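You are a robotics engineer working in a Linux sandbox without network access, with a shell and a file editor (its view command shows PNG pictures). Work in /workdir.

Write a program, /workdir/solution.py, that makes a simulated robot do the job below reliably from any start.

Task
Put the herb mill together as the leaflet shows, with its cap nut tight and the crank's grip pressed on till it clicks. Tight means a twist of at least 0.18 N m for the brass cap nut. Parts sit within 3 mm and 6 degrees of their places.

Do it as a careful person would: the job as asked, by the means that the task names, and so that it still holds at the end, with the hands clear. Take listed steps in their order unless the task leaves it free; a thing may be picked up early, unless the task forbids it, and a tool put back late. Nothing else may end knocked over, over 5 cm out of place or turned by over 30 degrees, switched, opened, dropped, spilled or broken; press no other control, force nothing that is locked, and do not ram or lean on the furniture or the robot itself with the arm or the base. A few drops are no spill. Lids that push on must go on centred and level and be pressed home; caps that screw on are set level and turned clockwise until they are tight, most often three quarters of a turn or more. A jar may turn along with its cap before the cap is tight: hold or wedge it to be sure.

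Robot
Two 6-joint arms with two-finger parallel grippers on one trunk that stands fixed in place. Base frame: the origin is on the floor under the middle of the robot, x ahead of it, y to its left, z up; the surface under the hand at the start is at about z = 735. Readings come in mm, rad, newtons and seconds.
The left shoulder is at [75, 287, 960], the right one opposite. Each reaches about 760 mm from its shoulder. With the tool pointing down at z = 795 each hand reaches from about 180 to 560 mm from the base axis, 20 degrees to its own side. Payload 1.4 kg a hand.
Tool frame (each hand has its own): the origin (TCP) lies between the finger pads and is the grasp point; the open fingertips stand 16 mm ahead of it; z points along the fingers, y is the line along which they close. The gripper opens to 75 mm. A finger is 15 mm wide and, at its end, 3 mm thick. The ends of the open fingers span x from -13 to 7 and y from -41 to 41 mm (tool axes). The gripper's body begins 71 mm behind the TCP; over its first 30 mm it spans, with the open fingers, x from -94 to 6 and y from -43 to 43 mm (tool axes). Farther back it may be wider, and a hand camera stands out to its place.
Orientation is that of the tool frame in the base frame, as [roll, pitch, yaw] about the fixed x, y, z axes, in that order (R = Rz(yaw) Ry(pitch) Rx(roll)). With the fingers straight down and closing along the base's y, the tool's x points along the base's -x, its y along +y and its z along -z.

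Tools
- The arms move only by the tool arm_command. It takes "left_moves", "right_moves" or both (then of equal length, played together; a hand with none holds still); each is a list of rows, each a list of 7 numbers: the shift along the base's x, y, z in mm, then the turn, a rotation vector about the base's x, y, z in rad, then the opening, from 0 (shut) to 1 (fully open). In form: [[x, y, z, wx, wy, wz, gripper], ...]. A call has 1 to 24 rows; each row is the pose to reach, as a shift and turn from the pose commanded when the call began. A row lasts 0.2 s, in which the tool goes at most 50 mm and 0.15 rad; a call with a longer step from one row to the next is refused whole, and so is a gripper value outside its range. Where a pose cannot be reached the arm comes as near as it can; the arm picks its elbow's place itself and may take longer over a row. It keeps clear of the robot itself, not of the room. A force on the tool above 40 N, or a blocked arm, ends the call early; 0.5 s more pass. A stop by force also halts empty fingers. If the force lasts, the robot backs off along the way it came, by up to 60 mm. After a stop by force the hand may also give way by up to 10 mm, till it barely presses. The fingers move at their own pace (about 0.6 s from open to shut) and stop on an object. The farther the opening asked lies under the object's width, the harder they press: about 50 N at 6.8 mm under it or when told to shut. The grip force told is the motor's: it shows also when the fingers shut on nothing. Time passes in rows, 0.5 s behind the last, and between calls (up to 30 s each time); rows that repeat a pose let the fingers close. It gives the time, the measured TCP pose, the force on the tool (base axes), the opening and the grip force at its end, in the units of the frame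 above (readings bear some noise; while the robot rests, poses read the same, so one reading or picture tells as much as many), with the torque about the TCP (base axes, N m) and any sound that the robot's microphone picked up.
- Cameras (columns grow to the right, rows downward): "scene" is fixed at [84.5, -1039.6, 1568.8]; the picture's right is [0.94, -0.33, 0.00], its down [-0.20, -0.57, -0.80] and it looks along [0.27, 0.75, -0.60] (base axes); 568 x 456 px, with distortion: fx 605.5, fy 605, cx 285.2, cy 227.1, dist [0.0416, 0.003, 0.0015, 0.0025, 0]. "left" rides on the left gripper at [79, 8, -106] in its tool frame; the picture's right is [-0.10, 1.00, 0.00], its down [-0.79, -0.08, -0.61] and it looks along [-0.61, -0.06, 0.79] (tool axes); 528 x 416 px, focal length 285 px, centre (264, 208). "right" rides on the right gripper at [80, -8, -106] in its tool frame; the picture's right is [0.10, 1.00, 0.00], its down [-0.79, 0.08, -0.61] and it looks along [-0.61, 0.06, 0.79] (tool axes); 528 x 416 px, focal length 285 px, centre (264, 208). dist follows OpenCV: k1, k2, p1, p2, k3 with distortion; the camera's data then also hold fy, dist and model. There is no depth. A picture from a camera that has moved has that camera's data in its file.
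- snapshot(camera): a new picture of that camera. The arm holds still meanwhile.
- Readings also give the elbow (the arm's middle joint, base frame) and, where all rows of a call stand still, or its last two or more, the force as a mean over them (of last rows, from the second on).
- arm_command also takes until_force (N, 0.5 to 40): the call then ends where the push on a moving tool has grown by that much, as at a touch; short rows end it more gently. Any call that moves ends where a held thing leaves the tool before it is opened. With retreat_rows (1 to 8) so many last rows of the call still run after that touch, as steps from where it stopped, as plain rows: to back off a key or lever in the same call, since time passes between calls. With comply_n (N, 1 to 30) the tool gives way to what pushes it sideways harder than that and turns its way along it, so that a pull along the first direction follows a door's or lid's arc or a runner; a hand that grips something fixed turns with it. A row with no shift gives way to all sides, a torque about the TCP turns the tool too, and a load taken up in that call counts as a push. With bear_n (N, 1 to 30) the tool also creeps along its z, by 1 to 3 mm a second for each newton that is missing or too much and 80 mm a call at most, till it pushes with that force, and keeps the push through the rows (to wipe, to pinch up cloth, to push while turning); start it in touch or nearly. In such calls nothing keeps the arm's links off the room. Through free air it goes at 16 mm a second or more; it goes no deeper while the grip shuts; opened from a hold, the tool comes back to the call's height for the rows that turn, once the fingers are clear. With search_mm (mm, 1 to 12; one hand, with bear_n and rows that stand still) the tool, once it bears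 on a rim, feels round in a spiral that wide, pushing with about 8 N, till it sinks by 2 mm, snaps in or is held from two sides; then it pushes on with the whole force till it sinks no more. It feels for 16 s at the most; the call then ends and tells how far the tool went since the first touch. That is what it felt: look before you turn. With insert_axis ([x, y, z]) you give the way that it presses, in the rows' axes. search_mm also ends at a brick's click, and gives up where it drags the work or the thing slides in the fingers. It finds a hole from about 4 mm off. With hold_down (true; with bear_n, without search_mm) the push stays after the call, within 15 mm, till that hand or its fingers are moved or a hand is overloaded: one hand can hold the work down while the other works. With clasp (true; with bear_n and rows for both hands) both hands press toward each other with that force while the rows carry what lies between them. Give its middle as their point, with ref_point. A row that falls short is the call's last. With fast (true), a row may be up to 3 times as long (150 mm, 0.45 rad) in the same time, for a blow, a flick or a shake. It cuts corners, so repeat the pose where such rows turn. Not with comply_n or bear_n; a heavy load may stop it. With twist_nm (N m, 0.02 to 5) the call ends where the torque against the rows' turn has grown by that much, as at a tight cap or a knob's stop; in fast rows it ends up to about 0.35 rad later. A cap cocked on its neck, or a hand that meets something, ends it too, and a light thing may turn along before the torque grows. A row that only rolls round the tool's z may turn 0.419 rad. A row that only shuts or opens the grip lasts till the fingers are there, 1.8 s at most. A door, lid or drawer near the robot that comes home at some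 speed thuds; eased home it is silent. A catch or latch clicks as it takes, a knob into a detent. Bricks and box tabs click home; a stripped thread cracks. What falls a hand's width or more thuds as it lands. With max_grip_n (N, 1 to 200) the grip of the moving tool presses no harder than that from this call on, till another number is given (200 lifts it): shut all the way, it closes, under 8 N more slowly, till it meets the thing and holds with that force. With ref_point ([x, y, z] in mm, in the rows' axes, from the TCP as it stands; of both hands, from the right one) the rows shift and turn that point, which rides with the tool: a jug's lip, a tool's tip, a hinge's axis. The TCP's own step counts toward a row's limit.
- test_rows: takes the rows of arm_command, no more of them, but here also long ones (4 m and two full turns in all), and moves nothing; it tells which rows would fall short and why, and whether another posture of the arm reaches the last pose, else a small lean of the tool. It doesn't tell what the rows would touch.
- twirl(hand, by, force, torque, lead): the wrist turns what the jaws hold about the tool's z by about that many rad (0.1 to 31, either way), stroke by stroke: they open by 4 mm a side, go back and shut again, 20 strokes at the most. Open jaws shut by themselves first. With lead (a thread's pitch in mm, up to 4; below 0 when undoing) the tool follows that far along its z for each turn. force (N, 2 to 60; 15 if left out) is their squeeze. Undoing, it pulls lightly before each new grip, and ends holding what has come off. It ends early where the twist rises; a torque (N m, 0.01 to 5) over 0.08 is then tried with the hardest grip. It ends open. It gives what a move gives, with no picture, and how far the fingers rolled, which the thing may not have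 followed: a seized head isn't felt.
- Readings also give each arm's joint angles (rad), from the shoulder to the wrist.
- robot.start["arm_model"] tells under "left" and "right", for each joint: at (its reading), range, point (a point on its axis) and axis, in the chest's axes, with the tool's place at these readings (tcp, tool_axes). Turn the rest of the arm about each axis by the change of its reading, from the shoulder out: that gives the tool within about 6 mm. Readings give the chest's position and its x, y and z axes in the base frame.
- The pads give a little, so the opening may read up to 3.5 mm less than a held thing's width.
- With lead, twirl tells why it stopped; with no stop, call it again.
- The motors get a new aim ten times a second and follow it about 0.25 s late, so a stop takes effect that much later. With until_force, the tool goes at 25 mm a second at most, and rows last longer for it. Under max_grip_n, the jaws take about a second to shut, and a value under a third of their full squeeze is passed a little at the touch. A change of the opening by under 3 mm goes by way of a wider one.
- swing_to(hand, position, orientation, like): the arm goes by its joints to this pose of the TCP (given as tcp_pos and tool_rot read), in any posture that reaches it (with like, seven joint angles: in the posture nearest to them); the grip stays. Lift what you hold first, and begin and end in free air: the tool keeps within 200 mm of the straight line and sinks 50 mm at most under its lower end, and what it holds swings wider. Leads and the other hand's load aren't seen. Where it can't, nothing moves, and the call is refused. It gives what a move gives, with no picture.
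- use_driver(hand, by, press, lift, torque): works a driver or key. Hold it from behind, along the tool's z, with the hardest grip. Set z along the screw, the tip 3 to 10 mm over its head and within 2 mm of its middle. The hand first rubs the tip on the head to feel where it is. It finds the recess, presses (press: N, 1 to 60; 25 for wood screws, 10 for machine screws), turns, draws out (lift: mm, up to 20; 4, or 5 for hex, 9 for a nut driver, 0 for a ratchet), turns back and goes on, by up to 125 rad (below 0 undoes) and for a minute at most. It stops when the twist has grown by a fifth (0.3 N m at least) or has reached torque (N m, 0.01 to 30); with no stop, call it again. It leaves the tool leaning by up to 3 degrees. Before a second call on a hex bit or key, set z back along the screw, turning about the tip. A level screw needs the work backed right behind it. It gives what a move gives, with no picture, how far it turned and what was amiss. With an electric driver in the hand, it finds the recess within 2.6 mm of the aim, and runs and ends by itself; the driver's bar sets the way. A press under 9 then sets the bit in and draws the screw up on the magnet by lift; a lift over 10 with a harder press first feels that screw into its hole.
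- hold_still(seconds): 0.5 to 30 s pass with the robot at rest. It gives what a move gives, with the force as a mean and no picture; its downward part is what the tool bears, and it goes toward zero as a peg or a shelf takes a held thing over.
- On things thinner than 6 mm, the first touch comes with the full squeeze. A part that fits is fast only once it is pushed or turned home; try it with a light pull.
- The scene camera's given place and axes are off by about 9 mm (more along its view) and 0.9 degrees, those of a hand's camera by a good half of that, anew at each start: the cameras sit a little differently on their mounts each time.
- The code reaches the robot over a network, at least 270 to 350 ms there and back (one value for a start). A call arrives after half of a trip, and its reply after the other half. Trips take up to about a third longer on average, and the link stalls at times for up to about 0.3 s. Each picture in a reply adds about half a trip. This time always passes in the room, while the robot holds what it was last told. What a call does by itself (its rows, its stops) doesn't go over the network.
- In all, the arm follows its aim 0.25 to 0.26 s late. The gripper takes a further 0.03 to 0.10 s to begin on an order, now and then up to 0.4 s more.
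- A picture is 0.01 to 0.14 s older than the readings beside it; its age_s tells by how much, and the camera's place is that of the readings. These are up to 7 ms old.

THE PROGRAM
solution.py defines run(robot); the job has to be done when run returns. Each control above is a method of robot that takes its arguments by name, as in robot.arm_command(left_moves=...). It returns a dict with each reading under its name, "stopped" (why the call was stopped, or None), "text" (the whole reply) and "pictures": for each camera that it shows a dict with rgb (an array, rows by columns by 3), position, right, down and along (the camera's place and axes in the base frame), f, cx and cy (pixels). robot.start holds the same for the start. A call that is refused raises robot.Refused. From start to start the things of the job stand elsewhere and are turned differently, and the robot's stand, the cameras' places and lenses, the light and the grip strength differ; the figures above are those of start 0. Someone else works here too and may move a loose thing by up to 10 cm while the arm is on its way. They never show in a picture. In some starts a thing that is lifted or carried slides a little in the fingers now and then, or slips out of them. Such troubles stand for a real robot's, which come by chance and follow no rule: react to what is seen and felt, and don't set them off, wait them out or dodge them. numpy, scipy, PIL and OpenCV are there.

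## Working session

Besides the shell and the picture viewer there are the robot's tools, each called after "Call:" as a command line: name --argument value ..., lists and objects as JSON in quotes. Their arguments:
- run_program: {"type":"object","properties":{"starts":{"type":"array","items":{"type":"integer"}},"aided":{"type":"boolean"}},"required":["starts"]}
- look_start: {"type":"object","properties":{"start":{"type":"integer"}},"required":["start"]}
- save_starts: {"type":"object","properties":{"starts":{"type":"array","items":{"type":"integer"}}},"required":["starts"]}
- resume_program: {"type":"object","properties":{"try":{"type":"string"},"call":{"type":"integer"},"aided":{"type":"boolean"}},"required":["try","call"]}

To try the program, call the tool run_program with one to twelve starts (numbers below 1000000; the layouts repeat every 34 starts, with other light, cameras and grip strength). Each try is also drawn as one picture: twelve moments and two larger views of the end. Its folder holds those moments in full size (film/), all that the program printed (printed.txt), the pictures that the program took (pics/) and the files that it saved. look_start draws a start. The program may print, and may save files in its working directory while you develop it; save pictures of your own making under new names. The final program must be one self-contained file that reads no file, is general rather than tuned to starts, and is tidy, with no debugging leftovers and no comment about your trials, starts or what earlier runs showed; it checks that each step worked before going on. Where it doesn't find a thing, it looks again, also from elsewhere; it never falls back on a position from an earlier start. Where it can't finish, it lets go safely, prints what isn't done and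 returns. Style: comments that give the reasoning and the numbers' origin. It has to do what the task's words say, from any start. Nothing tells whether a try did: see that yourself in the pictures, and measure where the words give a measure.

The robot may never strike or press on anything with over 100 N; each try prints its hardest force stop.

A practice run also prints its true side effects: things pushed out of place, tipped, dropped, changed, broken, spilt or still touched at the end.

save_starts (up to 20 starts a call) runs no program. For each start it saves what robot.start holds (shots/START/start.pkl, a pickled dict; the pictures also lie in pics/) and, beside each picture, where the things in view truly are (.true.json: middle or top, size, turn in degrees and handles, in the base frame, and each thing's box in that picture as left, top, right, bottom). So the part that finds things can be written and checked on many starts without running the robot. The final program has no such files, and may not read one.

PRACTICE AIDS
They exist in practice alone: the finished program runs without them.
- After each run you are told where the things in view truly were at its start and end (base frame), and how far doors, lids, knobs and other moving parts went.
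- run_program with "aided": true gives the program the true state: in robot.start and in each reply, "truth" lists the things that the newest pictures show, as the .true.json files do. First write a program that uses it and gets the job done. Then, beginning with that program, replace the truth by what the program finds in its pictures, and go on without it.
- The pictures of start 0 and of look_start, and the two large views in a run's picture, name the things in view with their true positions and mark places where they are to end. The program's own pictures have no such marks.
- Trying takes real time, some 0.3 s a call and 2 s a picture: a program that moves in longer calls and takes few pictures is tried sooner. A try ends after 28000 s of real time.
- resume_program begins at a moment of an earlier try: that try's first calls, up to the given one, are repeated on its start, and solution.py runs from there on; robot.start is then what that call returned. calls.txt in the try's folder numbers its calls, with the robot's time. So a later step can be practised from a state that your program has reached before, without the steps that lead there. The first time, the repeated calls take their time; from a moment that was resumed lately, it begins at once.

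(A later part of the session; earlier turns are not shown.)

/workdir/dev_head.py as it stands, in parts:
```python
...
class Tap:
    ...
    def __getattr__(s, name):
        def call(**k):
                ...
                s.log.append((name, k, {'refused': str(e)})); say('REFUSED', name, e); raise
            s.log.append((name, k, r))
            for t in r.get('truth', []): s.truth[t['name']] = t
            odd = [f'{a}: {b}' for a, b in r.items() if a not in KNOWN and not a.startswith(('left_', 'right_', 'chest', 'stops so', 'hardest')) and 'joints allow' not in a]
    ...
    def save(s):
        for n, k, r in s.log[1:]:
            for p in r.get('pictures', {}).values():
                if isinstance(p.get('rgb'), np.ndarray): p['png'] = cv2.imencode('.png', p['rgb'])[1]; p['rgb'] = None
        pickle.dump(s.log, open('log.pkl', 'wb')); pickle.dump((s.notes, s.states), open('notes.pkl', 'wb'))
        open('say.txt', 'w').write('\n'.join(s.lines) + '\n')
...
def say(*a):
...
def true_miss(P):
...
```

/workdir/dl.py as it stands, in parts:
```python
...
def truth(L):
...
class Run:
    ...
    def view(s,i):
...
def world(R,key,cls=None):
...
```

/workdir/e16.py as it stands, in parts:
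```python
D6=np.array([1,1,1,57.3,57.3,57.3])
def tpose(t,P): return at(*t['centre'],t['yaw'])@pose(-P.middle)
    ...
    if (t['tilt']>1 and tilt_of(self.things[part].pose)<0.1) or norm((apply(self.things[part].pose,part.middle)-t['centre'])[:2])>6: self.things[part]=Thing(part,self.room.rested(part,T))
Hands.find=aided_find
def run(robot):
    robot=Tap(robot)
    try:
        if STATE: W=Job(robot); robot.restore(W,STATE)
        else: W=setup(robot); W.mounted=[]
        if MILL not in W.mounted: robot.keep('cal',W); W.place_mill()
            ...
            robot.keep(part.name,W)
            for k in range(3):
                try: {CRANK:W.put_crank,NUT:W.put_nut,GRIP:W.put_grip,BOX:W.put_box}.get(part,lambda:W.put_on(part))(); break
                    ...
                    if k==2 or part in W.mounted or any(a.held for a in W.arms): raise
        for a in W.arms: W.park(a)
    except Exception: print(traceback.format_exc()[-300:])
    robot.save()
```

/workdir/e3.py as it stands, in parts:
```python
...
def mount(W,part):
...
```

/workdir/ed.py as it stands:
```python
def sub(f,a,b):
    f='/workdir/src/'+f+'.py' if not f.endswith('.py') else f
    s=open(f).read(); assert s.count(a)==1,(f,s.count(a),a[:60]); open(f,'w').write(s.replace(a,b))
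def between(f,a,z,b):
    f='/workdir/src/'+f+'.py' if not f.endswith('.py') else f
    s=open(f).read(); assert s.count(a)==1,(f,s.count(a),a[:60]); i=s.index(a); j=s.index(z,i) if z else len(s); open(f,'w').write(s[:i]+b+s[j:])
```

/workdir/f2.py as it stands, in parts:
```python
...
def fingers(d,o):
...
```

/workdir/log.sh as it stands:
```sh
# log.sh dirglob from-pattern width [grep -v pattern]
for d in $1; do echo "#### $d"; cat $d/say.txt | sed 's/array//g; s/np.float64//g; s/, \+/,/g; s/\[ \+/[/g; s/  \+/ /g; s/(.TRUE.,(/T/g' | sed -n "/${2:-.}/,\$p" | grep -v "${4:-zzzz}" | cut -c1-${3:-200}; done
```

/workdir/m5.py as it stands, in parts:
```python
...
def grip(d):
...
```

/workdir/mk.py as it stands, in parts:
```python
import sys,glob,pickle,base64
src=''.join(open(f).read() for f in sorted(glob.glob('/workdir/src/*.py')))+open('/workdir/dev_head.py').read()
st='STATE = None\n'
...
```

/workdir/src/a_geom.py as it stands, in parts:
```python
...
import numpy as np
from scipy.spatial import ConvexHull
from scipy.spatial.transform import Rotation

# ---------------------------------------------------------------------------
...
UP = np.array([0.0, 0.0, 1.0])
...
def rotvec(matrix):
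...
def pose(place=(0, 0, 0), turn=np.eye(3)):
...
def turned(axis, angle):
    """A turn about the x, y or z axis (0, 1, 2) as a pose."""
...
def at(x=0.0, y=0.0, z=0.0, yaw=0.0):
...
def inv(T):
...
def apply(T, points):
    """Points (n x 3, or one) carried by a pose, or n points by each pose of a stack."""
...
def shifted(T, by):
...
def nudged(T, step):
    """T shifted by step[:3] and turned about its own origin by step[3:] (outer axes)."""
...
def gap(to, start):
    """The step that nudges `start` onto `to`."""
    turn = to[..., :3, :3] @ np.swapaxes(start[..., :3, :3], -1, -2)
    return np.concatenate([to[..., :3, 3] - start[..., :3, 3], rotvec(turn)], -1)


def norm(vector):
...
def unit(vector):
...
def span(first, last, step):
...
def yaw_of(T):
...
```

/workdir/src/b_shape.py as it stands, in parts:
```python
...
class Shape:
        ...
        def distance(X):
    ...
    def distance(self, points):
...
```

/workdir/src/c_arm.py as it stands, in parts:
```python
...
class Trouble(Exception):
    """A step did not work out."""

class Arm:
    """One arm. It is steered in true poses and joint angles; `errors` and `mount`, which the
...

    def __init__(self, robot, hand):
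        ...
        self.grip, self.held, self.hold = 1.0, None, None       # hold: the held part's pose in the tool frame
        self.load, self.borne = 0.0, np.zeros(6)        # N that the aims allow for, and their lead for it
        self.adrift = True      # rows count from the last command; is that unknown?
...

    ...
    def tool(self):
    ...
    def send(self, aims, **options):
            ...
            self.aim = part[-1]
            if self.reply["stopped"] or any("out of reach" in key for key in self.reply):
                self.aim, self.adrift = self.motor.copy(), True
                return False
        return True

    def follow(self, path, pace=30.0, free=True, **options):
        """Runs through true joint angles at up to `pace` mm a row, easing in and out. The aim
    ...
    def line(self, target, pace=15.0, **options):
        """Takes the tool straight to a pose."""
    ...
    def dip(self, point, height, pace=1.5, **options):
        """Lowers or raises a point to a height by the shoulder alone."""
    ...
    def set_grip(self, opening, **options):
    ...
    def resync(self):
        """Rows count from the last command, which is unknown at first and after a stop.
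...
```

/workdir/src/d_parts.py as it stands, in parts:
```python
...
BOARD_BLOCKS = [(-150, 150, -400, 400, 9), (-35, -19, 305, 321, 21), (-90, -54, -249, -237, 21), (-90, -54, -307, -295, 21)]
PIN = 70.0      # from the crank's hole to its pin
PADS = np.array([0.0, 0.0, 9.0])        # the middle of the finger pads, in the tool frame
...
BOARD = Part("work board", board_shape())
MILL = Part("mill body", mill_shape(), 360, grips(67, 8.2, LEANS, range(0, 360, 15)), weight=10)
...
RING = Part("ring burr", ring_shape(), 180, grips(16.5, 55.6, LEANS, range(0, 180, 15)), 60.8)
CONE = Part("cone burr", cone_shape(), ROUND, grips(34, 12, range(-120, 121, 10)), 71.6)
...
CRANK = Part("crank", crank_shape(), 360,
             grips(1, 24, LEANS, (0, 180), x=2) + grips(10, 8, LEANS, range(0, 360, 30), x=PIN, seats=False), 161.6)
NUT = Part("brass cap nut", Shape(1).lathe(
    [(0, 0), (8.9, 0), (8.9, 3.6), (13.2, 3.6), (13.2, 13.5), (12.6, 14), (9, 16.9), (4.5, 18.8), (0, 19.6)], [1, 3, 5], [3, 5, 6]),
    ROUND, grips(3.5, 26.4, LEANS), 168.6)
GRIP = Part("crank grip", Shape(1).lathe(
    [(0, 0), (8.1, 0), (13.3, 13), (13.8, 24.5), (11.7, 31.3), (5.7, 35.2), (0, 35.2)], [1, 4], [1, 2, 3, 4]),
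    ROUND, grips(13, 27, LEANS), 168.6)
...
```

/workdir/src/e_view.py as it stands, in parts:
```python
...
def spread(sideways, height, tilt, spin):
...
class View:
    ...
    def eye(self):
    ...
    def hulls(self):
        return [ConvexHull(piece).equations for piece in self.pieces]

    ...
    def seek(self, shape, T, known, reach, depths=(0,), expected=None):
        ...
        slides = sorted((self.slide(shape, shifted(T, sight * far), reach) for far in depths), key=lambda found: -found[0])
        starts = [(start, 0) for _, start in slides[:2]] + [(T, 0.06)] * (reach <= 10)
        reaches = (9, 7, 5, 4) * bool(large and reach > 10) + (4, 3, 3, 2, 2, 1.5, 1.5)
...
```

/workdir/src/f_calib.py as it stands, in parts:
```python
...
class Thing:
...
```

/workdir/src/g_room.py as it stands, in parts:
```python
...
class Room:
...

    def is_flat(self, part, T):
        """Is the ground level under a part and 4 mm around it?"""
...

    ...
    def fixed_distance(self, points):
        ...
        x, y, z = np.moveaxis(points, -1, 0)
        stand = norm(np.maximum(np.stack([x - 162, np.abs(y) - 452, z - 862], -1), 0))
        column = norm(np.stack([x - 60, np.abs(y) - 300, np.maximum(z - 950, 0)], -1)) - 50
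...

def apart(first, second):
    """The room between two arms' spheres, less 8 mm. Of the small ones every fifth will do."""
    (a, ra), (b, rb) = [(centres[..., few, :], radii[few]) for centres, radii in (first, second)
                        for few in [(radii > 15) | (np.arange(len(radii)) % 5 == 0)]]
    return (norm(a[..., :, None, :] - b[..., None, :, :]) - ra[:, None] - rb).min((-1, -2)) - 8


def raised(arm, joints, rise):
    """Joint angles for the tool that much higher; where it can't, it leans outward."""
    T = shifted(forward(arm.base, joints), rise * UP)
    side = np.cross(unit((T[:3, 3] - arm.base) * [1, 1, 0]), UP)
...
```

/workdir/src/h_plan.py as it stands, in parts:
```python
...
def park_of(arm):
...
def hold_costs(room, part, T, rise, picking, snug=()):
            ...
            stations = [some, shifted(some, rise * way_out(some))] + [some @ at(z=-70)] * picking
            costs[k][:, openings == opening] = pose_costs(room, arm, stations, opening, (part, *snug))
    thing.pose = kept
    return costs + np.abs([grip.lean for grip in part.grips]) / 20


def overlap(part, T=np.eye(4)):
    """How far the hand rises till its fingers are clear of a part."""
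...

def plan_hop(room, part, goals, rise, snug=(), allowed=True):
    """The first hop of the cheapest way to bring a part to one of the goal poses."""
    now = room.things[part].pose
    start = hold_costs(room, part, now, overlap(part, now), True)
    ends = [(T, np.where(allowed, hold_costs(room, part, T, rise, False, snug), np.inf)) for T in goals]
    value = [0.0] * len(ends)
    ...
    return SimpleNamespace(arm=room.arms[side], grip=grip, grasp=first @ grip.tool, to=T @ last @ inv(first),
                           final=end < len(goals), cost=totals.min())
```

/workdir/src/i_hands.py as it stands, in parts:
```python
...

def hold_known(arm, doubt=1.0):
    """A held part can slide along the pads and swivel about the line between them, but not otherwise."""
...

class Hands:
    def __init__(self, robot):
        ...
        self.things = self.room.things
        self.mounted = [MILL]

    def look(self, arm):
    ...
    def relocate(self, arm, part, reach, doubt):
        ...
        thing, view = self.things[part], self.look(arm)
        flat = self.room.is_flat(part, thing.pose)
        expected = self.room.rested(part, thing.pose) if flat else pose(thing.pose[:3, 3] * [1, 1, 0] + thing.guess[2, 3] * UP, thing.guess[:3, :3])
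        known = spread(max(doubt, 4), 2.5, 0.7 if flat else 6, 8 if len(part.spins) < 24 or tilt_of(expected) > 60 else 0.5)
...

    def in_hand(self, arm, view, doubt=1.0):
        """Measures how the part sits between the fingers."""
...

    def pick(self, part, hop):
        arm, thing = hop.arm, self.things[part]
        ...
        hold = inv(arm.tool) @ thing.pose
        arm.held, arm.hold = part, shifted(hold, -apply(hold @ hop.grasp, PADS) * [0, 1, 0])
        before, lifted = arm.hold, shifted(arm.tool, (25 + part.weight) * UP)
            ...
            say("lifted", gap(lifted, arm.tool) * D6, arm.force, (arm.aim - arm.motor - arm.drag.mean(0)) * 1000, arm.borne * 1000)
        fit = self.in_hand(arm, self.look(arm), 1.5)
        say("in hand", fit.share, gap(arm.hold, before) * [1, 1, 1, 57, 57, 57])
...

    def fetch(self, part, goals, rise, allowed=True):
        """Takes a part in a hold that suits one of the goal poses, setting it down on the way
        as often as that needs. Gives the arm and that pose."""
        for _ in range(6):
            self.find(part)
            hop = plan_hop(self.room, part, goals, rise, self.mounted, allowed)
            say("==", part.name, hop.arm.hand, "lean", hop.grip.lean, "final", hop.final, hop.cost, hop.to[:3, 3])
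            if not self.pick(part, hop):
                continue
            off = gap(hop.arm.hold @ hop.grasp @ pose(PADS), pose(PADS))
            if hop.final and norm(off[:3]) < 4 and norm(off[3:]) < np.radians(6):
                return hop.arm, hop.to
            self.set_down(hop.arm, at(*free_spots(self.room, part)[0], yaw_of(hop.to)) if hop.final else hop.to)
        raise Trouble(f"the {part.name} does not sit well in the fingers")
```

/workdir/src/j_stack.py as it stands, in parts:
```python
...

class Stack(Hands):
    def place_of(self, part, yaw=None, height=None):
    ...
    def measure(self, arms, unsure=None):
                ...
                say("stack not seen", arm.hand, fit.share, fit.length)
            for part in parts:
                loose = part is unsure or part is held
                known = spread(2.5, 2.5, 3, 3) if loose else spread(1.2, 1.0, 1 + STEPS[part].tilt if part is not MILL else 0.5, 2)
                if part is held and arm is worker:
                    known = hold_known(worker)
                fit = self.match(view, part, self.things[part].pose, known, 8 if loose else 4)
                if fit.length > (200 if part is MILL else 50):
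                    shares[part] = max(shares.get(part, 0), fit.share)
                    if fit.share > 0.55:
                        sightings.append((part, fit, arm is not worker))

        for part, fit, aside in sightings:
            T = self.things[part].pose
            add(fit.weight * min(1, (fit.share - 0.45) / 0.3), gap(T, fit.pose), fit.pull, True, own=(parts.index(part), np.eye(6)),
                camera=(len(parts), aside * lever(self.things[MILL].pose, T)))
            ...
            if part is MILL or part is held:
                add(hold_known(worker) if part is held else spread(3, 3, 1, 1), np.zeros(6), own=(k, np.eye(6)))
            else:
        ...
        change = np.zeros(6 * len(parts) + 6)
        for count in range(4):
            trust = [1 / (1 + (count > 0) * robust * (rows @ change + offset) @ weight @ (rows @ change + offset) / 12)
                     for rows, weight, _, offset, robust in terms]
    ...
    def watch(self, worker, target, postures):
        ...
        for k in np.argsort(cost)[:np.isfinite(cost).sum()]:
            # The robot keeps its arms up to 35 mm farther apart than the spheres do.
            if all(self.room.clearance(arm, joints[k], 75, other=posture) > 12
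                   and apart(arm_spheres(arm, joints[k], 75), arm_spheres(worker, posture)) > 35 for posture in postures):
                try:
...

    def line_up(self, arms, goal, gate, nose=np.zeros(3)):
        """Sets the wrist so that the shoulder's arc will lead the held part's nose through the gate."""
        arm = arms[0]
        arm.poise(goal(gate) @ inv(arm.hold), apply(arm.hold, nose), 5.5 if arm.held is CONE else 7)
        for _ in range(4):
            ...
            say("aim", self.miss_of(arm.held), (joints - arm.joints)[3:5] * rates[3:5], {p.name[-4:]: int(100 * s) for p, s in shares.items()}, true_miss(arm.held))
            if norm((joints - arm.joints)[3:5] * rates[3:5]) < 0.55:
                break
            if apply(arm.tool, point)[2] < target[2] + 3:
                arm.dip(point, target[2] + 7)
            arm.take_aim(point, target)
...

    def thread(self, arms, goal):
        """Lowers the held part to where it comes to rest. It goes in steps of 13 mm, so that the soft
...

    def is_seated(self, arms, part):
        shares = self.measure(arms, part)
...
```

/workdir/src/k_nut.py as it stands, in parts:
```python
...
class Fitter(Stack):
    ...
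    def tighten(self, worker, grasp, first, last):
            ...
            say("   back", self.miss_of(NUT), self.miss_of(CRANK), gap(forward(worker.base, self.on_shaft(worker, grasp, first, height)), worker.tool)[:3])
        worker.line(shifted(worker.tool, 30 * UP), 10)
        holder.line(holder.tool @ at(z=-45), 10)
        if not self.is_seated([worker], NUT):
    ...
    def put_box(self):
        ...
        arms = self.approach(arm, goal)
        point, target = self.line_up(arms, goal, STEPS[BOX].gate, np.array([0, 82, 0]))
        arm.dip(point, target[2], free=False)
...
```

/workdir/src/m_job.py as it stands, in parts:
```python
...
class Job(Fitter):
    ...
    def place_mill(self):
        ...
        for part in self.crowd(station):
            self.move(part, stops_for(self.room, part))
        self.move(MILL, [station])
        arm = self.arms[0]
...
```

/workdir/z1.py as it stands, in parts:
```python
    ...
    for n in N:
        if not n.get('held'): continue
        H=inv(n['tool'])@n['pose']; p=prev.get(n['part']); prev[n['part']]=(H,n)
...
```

```bash
cd /workdir && export OPENBLAS_NUM_THREADS=1 && sed -i "s/if not n.get('held'): continue/if not n.get('held') or 'tool' not in n: continue/" z1.py && python3 z1.py | cut -c1-330
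```

```text
020_start14 picks 0 slips [] 
021_start14 picks 2 slips [] 
022_start14 picks 0 slips [] 
023_start14 picks 2 slips [] 
024_start16 picks 0 slips [] 
025_start14 picks 2 slips [] 
026_start14 picks 2 slips [] 
027_start14 picks 0 slips [] 
028_start14 picks 0 slips [] 
029_start14 picks 0 slips [] Traceback (most recent call last):
  File "/workdir/z1.py", line 14, in <module>
    print(d[5:],'picks',picks,'slips',[(i,[n['part'] for n in N if n['i']<i][-1]) for i in slips],' | '.join(out[:4]))
                                          ~~~~~~~~~~~~~~~~~~~~~~~~~~~~~~~~~~^^^^
IndexError: list index out of range
```

```bash
cd /workdir && export OPENBLAS_NUM_THREADS=1 && sed -i "s/if n\['i'\]<i\]\[-1\])/if n['i']<i][-1:])/" z1.py && python3 z1.py | cut -c1-330 | tail -14
```

```text
031_start0 picks 1 slips [] 56: body [-2.   0.1  0.5] [-0. -1.  0.] 0.67>0.56
031_start20 picks 1 slips [] 54: body [-2.2  1.4 -1.6] [0. 0. 0.] 0.86>0.39
032_start14 picks 1 slips [(0, [])] 
033_start14 picks 0 slips [] 
034_start0 picks 3 slips [] 
034_start21 picks 7 slips [] 98: body [3.5 0.3 1.9] [-0.  1.  0.] 0.95>0.48 | 216: burr [ 0.2  1.9 -3.9] [-0. -2. -0.] 0.74>0.53 | 225: burr [ 3.8 -1.8  7.1] [-1.  4. -0.] 0.53>0.58 | 230: burr [-1.9  0.2 -7.4] [ 0. -2. -0.] 0.58>0.51
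036_start0 picks 1 slips [] 
036_start21 picks 9 slips [] 416:pacer [ 0.3 -0.2  0.1] [ 1.  3. -1.] 0.96>0.80
036_start5 picks 10 slips [] 140: body [1.5 0.1 3.8] [-0.  1. -1.] 0.82>0.49
037_start5 picks 0 slips [] 
038_start0 picks 4 slips [] 
038_start21 picks 6 slips [] 295: burr [ 5.7 -0.2 -0.8] [ 0. -0.  0.] 0.68>0.67
038_start5 picks 6 slips [] 
038_start7 picks 4 slips [(150, ['brass screen'])] 49:opper [ 2.9 -0.7  1.2] [1. 1. 1.] 0.84>0.65 | 171:creen [2.8 0.4 2.5] [-0. -3.  0.] 0.34>0.49 | 192:creen [ 5.  -2.4  8.4] [ 2.  0. -1.] 0.37>0.38 | 197:creen [-4.3  3.4 -2.1] [-2.  1.  1.] 0.38>0.31
```

```bash
cd /workdir && export OPENBLAS_NUM_THREADS=1 && cat > z2.py <<'E'
from ed import *
# platform hides
sub('d_parts','''PIN = 70.0 ''','''STAND = np.array([(-200, -452, 0), (162, 452, 862)])       # the robot's own platform, corner to corner
PIN = 70.0 ''')
sub('e_view','''        return [ConvexHull(piece).equations for piece in self.pieces]''','''        stand = apply(inv(self.tool), list(itertools.product(*STAND.T)))
        return [ConvexHull(piece).equations for piece in self.pieces + [stand]]''')
sub('g_room','''        stand = norm(np.maximum(np.stack([x - 162, np.abs(y) - 452, z - 862], -1), 0))''','''        stand = norm(points - np.clip(points, *STAND))''')
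sub('h_plan','''            costs[k][:, openings == opening] = pose_costs(room, arm, stations, opening, (part, *snug))
''','''            costs[k][:, openings == opening] = pose_costs(room, arm, stations, opening, (part, *snug))
        if picking:
            sight = np.linspace(apply(tools, arm.mount[:3, 3]), apply(T, part.balance), 14)[2:-1]
            others = [other for other in room.things if other not in (part, BOARD)]
            costs[k] += 4 * (np.minimum(room.fixed_distance(sight), room.distance(sight, others, 10)).min(0) < 6)
''')
sub('h_plan','''def plan_hop(room, part, goals, rise, snug=(), allowed=True):
    """The first hop of the cheapest way to bring a part to one of the goal poses."""
    now = room.things[part].pose
    start = hold_costs(room, part, now, overlap(part, now), True)
''','''def plan_hop(room, part, goals, rise, snug=(), allowed=True, shun=0.0):
    """The first hop of the cheapest way to bring a part to one of the goal poses. shun: further
    costs of the holds, for those that have failed."""
    now = room.things[part].pose
    start = hold_costs(room, part, now, overlap(part, now), True) + shun
''')
sub('h_plan','''final=end < len(goals), cost=totals.min())''','''final=end < len(goals), cost=totals.min(), choice=(side, start[side, :, k].argmin(), k))''')
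# slips
sub('c_arm','''            if self.reply["stopped"] or any("out of reach" in key for key in self.reply):
                self.aim, self.adrift = self.motor.copy(), True
                return False
''','''            halted = self.reply["stopped"] or any("out of reach" in key for key in self.reply)
            if halted:
                self.aim, self.adrift = self.motor.copy(), True
            if self.held and not self.grip and (self.opening < self.width / 2 or "left the tool" in str(halted)):
                raise Slip(f"the {self.held.name} slipped out of the fingers")
            if halted:
                return False
''')
sub('c_arm','''class Arm:''','''class Slip(Trouble):
    """The held part has left the fingers."""


class Arm:''')
sub('c_arm','''        self.load, self.borne =''','''        self.width = 0.0        # the opening at which the part was taken
        self.load, self.borne =''')
between('i_hands','def hold_known(','class Hands:','''def hold_known(arm, doubt):
    """A held part can slide along the pads by `doubt` mm and swivel about the line between them,
    but hardly move otherwise."""
    axes = np.kron(np.eye(2), arm.tool[:3, :3].T) @ lever(arm.tool @ arm.hold, arm.tool @ pose(PADS))
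    return axes.T @ np.diag(np.r_[doubt, 0.5, doubt, np.radians([1, 1.5 * doubt, 1 + doubt])] ** -2.0) @ axes


def loosen(fit, part):
    """Half hidden by the fingers, a part's distance and tilt come out wrong by up to 3 mm and 2
    degrees, and alike each time. This doubt is added to the fit's own."""
    middle = fit.pose @ pose(part.middle)
    sight = unit(middle[:3, 3] - fit.view.eye)
    doubt = np.linalg.inv(spread(0.1, 0.1, 2, 2))
    doubt[:3, :3] += 3 ** 2 * np.outer(sight, sight)
    share = np.linalg.inv(np.eye(6) + fit.weight @ lever(middle, fit.pose) @ doubt @ lever(middle, fit.pose).T)
    fit.weight, fit.pull = share @ fit.weight, share @ fit.pull
    return fit


''')
between('i_hands','    def in_hand(self','    def pick(self','''    def in_hand(self, arm, view):
        """Measures how the part sits between the fingers. That it has slid by more than a
        millimetre is believed only if its outline then fits clearly better."""
        part, T, known = arm.held, view.tool @ arm.hold, hold_known(arm, 0.8)
        slid = self.match(view, part, T, hold_known(arm, 5), 14, beside=self.mounted)
        fit = self.match(view, part, T, known, beside=self.mounted)
        if slid.share > max(0.6, fit.share + 0.13):
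            say("SLID", gap(slid.pose, T) * D6, fit.share, slid.share)
            fit, known = slid, hold_known(arm, 5)
        loosen(fit, part)
        if fit.share > 0.5:
            T = nudged(T, np.linalg.solve(fit.weight + known, fit.weight @ gap(fit.pose, T) + fit.pull))
        arm.hold, self.things[part].pose = nudged(np.eye(4), gap(inv(view.tool) @ T, np.eye(4))), T
        return fit

''')
sub('e_view','''        starts = [(start, 0) for _, start in slides[:2]] + [(T, 0.06)] * (reach <= 10)''','''        starts = [(start, 0) for _, start in slides[:2] if reach] + [(T, 0.06)] * (reach <= 10)''')
sub('i_hands','''        fit = self.in_hand(arm, self.look(arm), 1.5)''','''        fit = self.in_hand(arm, self.look(arm))''')
sub('i_hands','''        arm.held, arm.hold = part, shifted(''','''        arm.width = arm.opening
        arm.held, arm.hold = part, shifted(''')
sub('i_hands','''        flat = self.room.is_flat(part, thing.pose)
''','''        flat = self.room.is_flat(part, thing.pose) and self.room.height(part, thing.pose) < 12
''')
sub('g_room','''    def is_flat(self''','''    def height(self, part, T):
        """How far a part is above the ground."""
        skin = apply(T, part.skin)
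        return (skin[:, 2] - self.ground(skin)).min()

    def is_flat(self''')
sub('i_hands','''        self.mounted = [MILL]
''','''        self.mounted = []
        self.shunned = {}       # per part, further costs of the holds that have been tried
''')
sub('i_hands','''            hop = plan_hop(self.room, part, goals, rise, self.mounted, allowed)
''','''            shun = self.shunned.setdefault(part, np.zeros((2, len(part.spins), len(part.grips))))
            hop = plan_hop(self.room, part, goals, rise, self.mounted, allowed, shun)
            # Should this hold fail, the next try will be from another side.
            side, spin, k = hop.choice
            shun[side] += 1.5 * np.exp(-norm(gap(part.spins[:, None] @ np.array([grip.tool for grip in part.grips]),
                                                 hop.grasp)[..., 3:]) ** 2 / 0.3)
''')
sub('i_hands','''            hop = plan_hop(''','''            hop = plan_hop(''')
sub('a_geom','''    return np.concatenate([to[..., :3, 3] - start[..., :3, 3], rotvec(turn)], -1)''','''    return np.concatenate([to[..., :3, 3] - start[..., :3, 3], rotvec(turn.reshape(-1, 3, 3)).reshape(turn.shape[:-1])], -1)''')
# measure
between('j_stack','            for part in parts:\n                loose','        for part, fit, aside in sightings:','''            for part in parts:
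                T = self.things[part].pose
                if part is held and arm is worker:
                    fit = self.in_hand(arm, view)
                elif part is held or part is unsure:
                    fit = self.match(view, part, T, spread(2.5, 2.5, 3, 3), 6 if part is held else 10)
                else:
                    fit = self.match(view, part, T, spread(1.2, 1.0, 0.5 if part is MILL else 1 + STEPS[part].tilt, 2), 4)
                if fit.length > (200 if part is MILL else 2.5 * min(part.radius, 40)):
                    shares[part] = max(shares.get(part, 0), fit.share)
                    if fit.share > 0.55:
                        sightings.append((part, fit, arm is not worker))

''')
sub('j_stack','''add(hold_known(worker) if part is held''','''add(hold_known(worker, 1.2) if part is held''')
sub('j_stack','''        for count in range(4):
            trust = [1 / (1 + (count > 0) * robust * (rows''','''        for _ in range(6):
            trust = [1 / (1 + robust * (rows''')
sub('j_stack','''            # The robot keeps its arms up to 35 mm farther apart than the spheres do.''','''            # The robot keeps its arms up to 50 mm farther apart than the spheres do.''')
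sub('j_stack','''arm_spheres(worker, posture)) > 35 for''','''arm_spheres(worker, posture)) > 60 for''')
between('j_stack','    def thread(self','    def is_seated(','''    def press(self, arm, goal, floor):
        """Lowers the held part till it comes to rest. It goes in steps of 13 mm, so that the soft
        arm presses with under 10 N where it hangs."""
        height = np.inf
        while self.height_of(arm) < height - 4:
            height = self.height_of(arm)
            arm.line(goal(max(height - 13, floor - 7)) @ inv(arm.hold), 3, free=False)

    def feel_key(self, arm, goal):
        """Turns a part that rests on its lugs or its square a little each way till it drops in.
        Steps of 7 degrees can't skip the 9 degrees of play."""
        seat = arm.held.seat
        for turn in (7, -7, 14, -14):
            height = self.height_of(arm)
            arm.line(goal(seat - 3) @ turned(2, turn) @ inv(arm.hold), 2.5, free=False)
            say("key", turn, height - seat, self.height_of(arm) - seat, true_miss(arm.held))
            if self.height_of(arm) < max(height - 2.5, seat + 2.5):
                arm.hold = arm.hold @ turned(2, -turn)
                return self.press(arm, goal, seat)

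    def thread(self, arms, goal):
        """Lowers the held part to where it comes to rest. Where it hangs, it is lifted and aimed
        anew; if it hangs there again, it is aimed a little to each side in turn."""
        arm = arms[0]
        part, how = arm.held, STEPS[arm.held]
        floor, gate, aside = how.floor or part.seat, how.gate, np.zeros(3)
        if how.hover - gate > 25:
            arm.line(goal(gate + 16) @ inv(arm.hold), 5)
        for count in range(8):
            if part is CONE and self.height_of(arm) > RING_TOP - 3:
                self.line_up(arms, goal, RING_TOP, 1.2)
                arm.line(goal(gate + 3) @ inv(arm.hold), 3, free=False)
            point, target = self.line_up(arms, lambda height: shifted(goal(height), aside), gate)
            arm.dip(point, target[2] - 5, free=False)
            self.press(arm, goal, floor)
            self.measure(arms)
            say("pressed", self.miss_of(part), arm.force, true_miss(part))
            if part in (RING, CRANK) and 4 < self.height_of(arm) - floor < 9.5:
                self.feel_key(arm, goal)
                self.measure(arms)
            height = self.height_of(arm)
            if abs(height - floor) < 3 and norm(self.miss_of(part)[:2]) < 3:
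                return
            gate = np.clip(height, floor + 3, how.gate)
            aside = apply(turned(2, 137 * count), (1.5 * (count > 0), 0, 0))
            arm.line(goal(max(gate, height) + 8) @ inv(arm.hold), 4, free=False)
        raise Trouble(f"the {part.name} does not go down to its seat")

''')
sub('j_stack','''class Stack(Hands):''','''RING_TOP = RING.seat + 30.4     # the cone has this mouth to pass before it meets its post


class Stack(Hands):''')
sub('j_stack','''    def line_up(self, arms, goal, gate, nose=np.zeros(3)):''','''    def line_up(self, arms, goal, gate, within=0.6, nose=np.zeros(3)):''')
sub('j_stack','''5.5 if arm.held is CONE else 7)''','''6)''')
sub('j_stack','''* rates[3:5]) < 0.55:''','''* rates[3:5]) < within:''')
sub('j_stack','''            if apply(arm.tool, point)[2] < target[2] + 3:
                arm.dip(point, target[2] + 7)''','''            if apply(arm.tool, point)[2] < target[2] + 2.5:
                arm.dip(point, target[2] + 6)''')
sub('k_nut','''STEPS[BOX].gate, np.array([0, 82, 0]))''','''STEPS[BOX].gate, nose=np.array([0, 82, 0]))''')
open('src/m_job.py','a').write('''    def withdraw(self, arm):
        """Gets a hand clear after a mishap. A part that it still holds is put on the board."""
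        if arm.adrift:
            arm.resync()
        part = arm.held
        if part and arm.opening < arm.width / 2 + 0.5:
            self.things[part].pose, arm.held, arm.load = arm.tool @ arm.hold, None, 0.0
        if arm.held:
            if norm((self.things[part].pose - self.things[MILL].pose)[:2, 3]) < 90 and part in STEPS:
                arm.line(shifted(arm.tool, max(0, STEPS[part].hover - self.height_of(arm)) * UP), 5, free=False)
            self.put_aside(arm)
        elif norm(arm.joints - park_of(arm)) > 0.15:
            arm.set_grip(min(75, arm.opening + 10))
            arm.follow(np.nan_to_num(raised(arm, arm.joints, 25) - arm.joints) + arm.joints, 8, free=False)

    def persist(self, part, action):
        """Runs a step, and after a mishap clears up and runs it again."""
        for _ in range(6):
            try:
                return action()
            except Trouble as mishap:
                say("TROUBLE", mishap)
                trouble = mishap
                if part in self.mounted:
                    self.mounted.remove(part)
                for arm in self.arms:
                    try:
                        self.withdraw(arm)
                    except Slip:
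                        self.withdraw(arm)
                self.lost(part)
        raise trouble
''')
sub('i_hands','''            self.set_down(hop.arm, at(*free_spots(self.room, part)[0], yaw_of(hop.to)) if hop.final else hop.to)
''','''            self.put_aside(hop.arm) if hop.final else self.set_down(hop.arm, hop.to)
''')
sub('i_hands','''    def fetch(self''','''    def put_aside(self, arm):
        """Sets the held part down on the handiest free place."""
        part = arm.held
        stops = np.array([T @ spin for T in stops_for(self.room, part) for spin in part.spins[::2]])
        tools = stops @ inv(arm.hold)
        kept = self.things.pop(part)
        cost = pose_costs(self.room, arm, [tools, shifted(tools, 35 * UP)], min(75, arm.opening + 12))
        self.things[part] = kept
        if np.isinf(cost.min()):
            raise Trouble(f"there is no free place for the {part.name}")
        self.set_down(arm, stops[(cost + norm(gap(tools, arm.tool)[:, 3:])).argmin()])

    def fetch(self''')
sub('i_hands','''            if not self.pick(part, hop):
                continue
''','''            if not self.pick(part, hop):
                continue
            shun[:] = 0
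''')
sub('m_job','''            self.move(part, stops_for(self.room, part))
        self.move(MILL, [station])''','''            self.persist(part, lambda: self.move(part, stops_for(self.room, part)))
        self.persist(MILL, lambda: self.move(MILL, [station]))''')
between('e16.py',"            for k in range(3):","        for a in W.arms: W.park(a)","""            W.persist(part,{CRANK:W.put_crank,NUT:W.put_nut,GRIP:W.put_grip,BOX:W.put_box}.get(part,lambda:W.put_on(part)))
""")
sub('e16.py','Hands.find=aided_find','''Hands.find=aided_find
def aided_lost(self,part):
    a=min(self.arms,key=lambda a:norm(a.tool[:3,3]-self.things[part].middle))
    self.go(a,raised(a,a.joints,50),(part,)); self.look(a); t=TAP.truth[part.name]; say('LOST',t)
    T=tpose(t,part); self.things[part]=Thing(part,T if t['tilt']<1 else self.room.rested(part,T))
Hands.lost=aided_lost''')
sub('dev_head.py','''            s.log.append((name, k, r))
''','''            s.log.append((name, k, {**r, 'pictures': {h: {**p, 'rgb': None, 'png': cv2.imencode('.png', np.asarray(p['rgb']))[1]} for h, p in r.get('pictures', {}).items() if name == 'snapshot'}}))
''')
between('dev_head.py','        for n, k, r in s.log[1:]:','        pickle.dump(s.log','')
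E
python3 z2.py && python3 mk.py e16.py && sed -n '/def pick/,/def let_go/p' src/i_hands.py | head -20; df -h /workdir | tail -1; du -sh runs
```

```text
    def pick(self, part, hop):
        arm, thing = hop.arm, self.things[part]
        self.park(self.arms[arm is self.arms[0]])
        arm.grip = 1.0
        self.go(arm, inverse(arm.base, thing.pose @ hop.grasp @ at(z=-70)))
        self.relocate(arm, part, 40, 12)
        tool = thing.pose @ hop.grasp
        if np.isinf(pose_costs(self.room, arm, [[tool]], open_for(hop.grip) - 2, (part,)))[0]:
            return False
        arm.grip = open_for(hop.grip) / 75
        tool = thing.pose @ hop.grasp
        arm.line(shifted(tool, overlap(part, thing.pose) * way_out(tool)))
        self.relocate(arm, part, 12, 2)
        tool = thing.pose @ hop.grasp
        arm.poise(tool, PADS, 8)
        self.relocate(arm, part, 8, 1)
        arm.touch_down(thing.pose @ hop.grasp, PADS)
        self.relocate(arm, part, 8, 1)
        say("before closing", gap(thing.pose @ hop.grasp, arm.tool) * [1, 1, 1, 57, 57, 57])
        arm.set_grip(0, max_grip_n=200)
/dev/vda        252G  3.2G   79G   4% /
1.6G	runs
```

```bash
cd /workdir && grep -c twirl runs/*/calls.txt | grep -v ":0"; for d in 028 029 032 033; do sh log.sh "runs/${d}*" . 190 | tail -9; done
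```

```text
runs/023_start14/calls.txt:3
[80] back [-0.1 -0.7 -8.5 -0. -0.2] [3.2 -2.8 1.7] -0.08 37.80 [(([1. ,0. ,7.4]),-163.0,0),(([35. ,5. ,-4.5]),5.0,16)]
[85] turned [-1.2 2.1 -9. 1.3 0.4] [3.4 -1.5 -0.2] 0.06 26.00 [(([0. ,-4. ,7.4]),13.0,2),(([-35. ,-6. ,-4.5]),-175.0,14)]
[90] back [0.3 1.2 -7.7 -0.1 0.1] [4.3 -3.1 0.9] -0.03 37.60 [(([-2. ,-1. ,7.4]),14.0,1),(([-36. ,-4. ,-5.5]),-175.0,15)]
[95] turned [2.1 -0. -8.1 1.1 -0.7] [4.2 -3. 1.8] 0.06 26.20 [(([-4. ,-2. ,7.4]),-167.0,2),(([32. ,1. ,-3.5]),7.0,13)]
[100] back [0. -0.1 -7.9 -0. 0.1] [3.2 -2.8 0.5] -0.02 38.00 [(([0. ,0. ,7.4]),-168.0,0),(([35. ,4. ,-4.5]),5.0,16)]
[105] turned [-1.8 1.8 -8.9 1.6 0.5] [8.9 -7. 3.7] 0.00 26.10 [(([1. ,-3. ,7.4]),12.0,2),(([-34. ,-5. ,-4.5]),-175.0,14)]
[110] back [0.2 0.2 -9.1 -0. 0.1] [5.2 -2.9 1.3] -0.04 37.90 [(([-1. ,-2. ,7.4]),13.0,1),(([-35. ,-5. ,-5.5]),-175.0,15)]
[115] turned [2.5 2.3 -9.8 1.6 -0.7] [3.6 -5.1 3.6] 0.07 26.00 [(([-3. ,-2. ,7.4]),-166.0,2),(([32. ,2. ,-3.5]),9.0,13)]
[120] back [0.6 0.1 -9.9 -0. -0.3] [5.1 -3.6 1.5] -0.04 37.70 [(([0. ,-1. ,7.4]),-165.0,0),(([34. ,6. ,-4.5]),9.0,15)]
[34] turned True [-2.9 -1. -8.6 0.1 0.3] [6.4 -4.3 2.1] 0.10 25.80 [-1.8 -2. 1.4] [(([4. ,-1. ,6.4]),-145.0,2),(([-12. ,-33. ,-4.5]),-117.0,14)]
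[39] turned True [-3.3 -2.5 -8.3 -0.3 0.5] [6.6 -4.9 2.6] 0.14 26.30 [-1.8 -2. 1.4] [(([4. ,-1. ,6.4]),102.0,2),(([-12. ,-32. ,-4.5]),-116.0,14)]
[44] turned True [-3.7 -1.2 -7.6 0.2 0.9] [3.2 -2. 0.3] 0.16 26.50 [-1.8 -2. 1.4] [(([5. ,-1. ,6.4]),-1.0,2),(([-12. ,-32. ,-4.5]),-118.0,13)]
[49] turned True [-1.3 -5.3 -7.7 -0.5 -0.1] [6.4 -3.4 3.1] 0.30 26.20 [-1.8 -2. 1.4] [(([4. ,-2. ,5.4]),-113.0,2),(([-13. ,-32. ,-4.5]),-120.0,13)]
[54] turned True [-1.4 -5.2 -7.3 -0.8 0.2] [6. -3.3 1.5] 0.27 25.80 [-1.8 -2. 1.4] [(([4. ,-2. ,5.4]),127.0,2),(([-13. ,-32. ,-3.5]),-119.0,12)]
[59] turned True [-3.5 -2.9 -7.6 -0.3 0.8] [5.6 -3.3 0.9] 0.18 26.80 [-1.8 -2. 1.4] [(([5. ,-1. ,5.4]),17.0,3),(([-12. ,-31. ,-3.5]),-120.0,11)]
[64] turned True [-0.6 -3.8 -7.8 -0.3 0.3] [6.4 -4.1 1.5] 0.08 25.70 [-1.8 -2. 1.4] [(([2. ,0. ,4.4]),-85.0,1),(([-13. ,-31. ,-2.5]),-115.0,9)]
[68] !! arm_command stopped in row 9 (left hand): the torque grew by the amount asked; the commanded pose is now the measured one ['stopped in row 9 (left hand): the torque grew by the amoun
[69] turned False [8.1 -3. -5.4 -0.3 -2.7] [1.4 -1.2 2.6] 0.05 25.60 [-1.8 -2. 1.4] [(([5. ,-2. ,4.4]),-143.0,2),(([-14. ,-31. ,-2.5]),-123.0,10)]
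[30] aim [-1.8 1.8 28.4 -0.1 0.9 -0. ] [0.9 -0.6] {'l body': 90,'hopper': 67,'er lid': 82,'spacer': 90,'crank': 84,'ap nut': 93,'k grip': 95,'g burr': 73} T[-29. ,-68. ,24.6]),-111.0,6)
[36] aim [-1.2 0.4 27.1 -0. 0.6 0. ] [-0.1 0.2] {'l body': 87,'hopper': 68,'er lid': 85,'crank': 84,'ap nut': 92,'k grip': 93,'g burr': 84,'spacer': 88} T[-30. ,-68. ,24.6]),-111.0,6)
[39] dipped [-0.3 -0.6 15.7 -1.8 -1.5 -0. ] [-3.7 -2.8 -1.6] [(([-31. ,-69. ,11.6]),-111.0,4),(([-15. ,-34. ,-1.5]),-113.0,5)]
[41] pressed 175 171.65 [2. 0.5 -0.1] [(([-31. ,-67. ,3.6]),-112.0,6),(([-16. ,-34. ,-1.5]),-113.0,5),(([-1. ,-2. ,-0.2]),-55.0,0)]
[43] pressed 168 164.84 [0.9 1.4 1.6] [(([-30. ,-67. ,-2.4]),-112.0,6),(([-15. ,-34. ,-1.5]),-113.0,6),(([-1. ,-2. ,-0.2]),-55.0,0)]
[44] !! arm_command None ['heard: snap']
[45] pressed 160 162.84 [1.2 1.2 7.4] [(([-31. ,-67. ,-4.4]),-112.0,7),(([-16. ,-34. ,-1.5]),-113.0,6),(([-2. ,-2. ,0.8]),-55.0,0)]
[47] pressed 150 161.98 [1. 0.8 11.8] [(([-32. ,-68. ,-5.4]),-111.0,7),(([-17. ,-35. ,-1.5]),-113.0,7),(([-2. ,-2. ,0.8]),-55.0,1)]
[49] pressed 140 160.54 [-0.5 -0.8 13.1] [(([-32. ,-69. ,-5.4]),-111.0,8),(([-18. ,-36. ,-2.5]),-113.0,7),(([-2. ,-3. ,0.8]),-55.0,1)]
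#### runs/033_start14
[1] start 101.18 [-4. -0.6 -3.6] lag [-1. -15. 4. 5. -1. 5.] 0.10 27.00 [(([-2. ,-5. ,3.4]),12.0,3),(([-13. ,-36. ,-1.5]),-109.0,6)]
[3] full 147.64 [-13.1 -9.5 4.5] lag [-13. 65. -155. 19. 19. 804.] -0.02 0.00 [(([-2. ,-5. ,3.4]),12.0,3),(([-13. ,-36. ,-1.5]),-109.0,6)]
[5] REFUSED arm_command row 1 steps farther than a row can; nothing moved
```

```bash
cd /workdir && export OPENBLAS_NUM_THREADS=1 && cat > z2.py <<'E'
from ed import *
between('g_room','def apart(','def raised(','''def apart(first, second):
    """The room between one arm's spheres, in any number of postures, and the other's, less 8 mm.
    Of the small spheres every eighth will do."""
    (a, ra), (b, rb) = [(centres[..., few, :], radii[few]) for centres, radii in (first, second)
                        for few in [(radii > 15) | (np.arange(len(radii)) % 8 == 0)]]
    rooms = [(cdist(some, b) - rb).min(1) - ra for some in a.reshape(-1, *a.shape[-2:])]
    return np.reshape(rooms, a.shape[:-1]).min(-1) - 8


''')
sub('a_geom','from scipy.spatial import ConvexHull\n','from scipy.spatial import ConvexHull\nfrom scipy.spatial.distance import cdist\n')
sub('k_nut','''        worker.line(shifted(worker.tool, 30 * UP), 10)
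''','''        for again in range(2):
            worker.follow(self.on_shaft(worker, grasp, span(now + 1, first, 8)[1:], height), 48)
            holder.set_grip(0, max_grip_n=200)
            worker.set_grip(0, max_grip_n=200)
            for k in range(1, 9 + 4 * again):
                worker.follow(self.on_shaft(worker, grasp, first - 6 * k, height), 10, free=False)
                self.look(worker) if k % 2 == 0 else 0
                say("slow", 6 * k, worker.reply[worker.hand + "_moment"][2], int(1000 * (worker.aim - worker.motor)[5]), worker.opening, holder.force, true_miss(NUT), true_miss(CRANK))
            now = first - 6 * k
            worker.set_grip(40)
            holder.set_grip(36)
        worker.line(shifted(worker.tool, 30 * UP), 10)
''')
sub('e16.py',"print(traceback.format_exc()[-300:])","say(traceback.format_exc()[-700:])")
E
python3 z2.py && python3 mk.py e16.py && python3 - <<'E'
from dl import *
R=Run('runs/036_start5'); W=world(R,'crank',Job); t=time.time()
W.things[CRANK].pose=W.room.rested(CRANK,W.things[CRANK].pose)
h=plan_hop(W.room,CRANK,[W.place_of(CRANK,0)],34,W.mounted,np.array([g.seats for g in CRANK.grips])); print(h.arm.hand,h.grip.lean,h.grip.width,h.final,h.cost,time.time()-t)
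R=Run('runs/036_start21'); W=world(R,'crank',Job); t=time.time()
h=plan_hop(W.room,CRANK,[W.place_of(CRANK,0)],34,W.mounted,np.array([g.seats for g in CRANK.grips])); print(h.arm.hand,h.grip.lean,h.grip.width,h.final,h.cost,time.time()-t)
for d in ('runs/036_start21','runs/036_start5'):
    W=world(Run(d),'crank',Job); W.things[CONE].pose=W.place_of(CONE,0); W.things[CRANK].pose=W.place_of(CRANK,0); W.mounted.append(CRANK)
    grasp=next(g.tool for g in NUT.grips if g.lean==0)
    c,f,l=W.plan_strokes(W.arms[0],grasp); print(f,l,c[:3,3])
    for P in (NUT,GRIP):
        t=time.time(); h=plan_hop(W.room,P,[W.place_of(P,0)],34,W.mounted); print(P.name,h.arm.hand,h.grip.lean,h.final,h.cost,time.time()-t)
    t=time.time(); h=plan_hop(W.room,BOX,[W.place_of(BOX,0)@at(y=-55)],25,W.mounted,np.arange(2)[:,None,None]==0); print('box',h.arm.hand,h.grip.lean,h.grip.width,h.final,h.cost,time.time()-t)
import resource; print(resource.getrusage(0).ru_maxrss/1000)
E
```

```text
right 0 8 False 12.337305254295435 8.689533472061157
right 0 8 False 10.399999999999864 9.706564664840698
210 70 [348.7 135.3 905. ]
brass cap nut right 40 True 4.0 0.2347555160522461
crank grip right 30 True 3.0 0.22254180908203125
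box right 0 54.8 False 13.325567677121889 5.6933817863464355
200 60 [304.7  61.8 909.2]
brass cap nut right 20 True 2.321558761837708 0.19301486015319824
crank grip right 20 True 2.0 0.2719857692718506
box right 0 54.8 False 12.281745203879607 5.025885105133057
474.104
```

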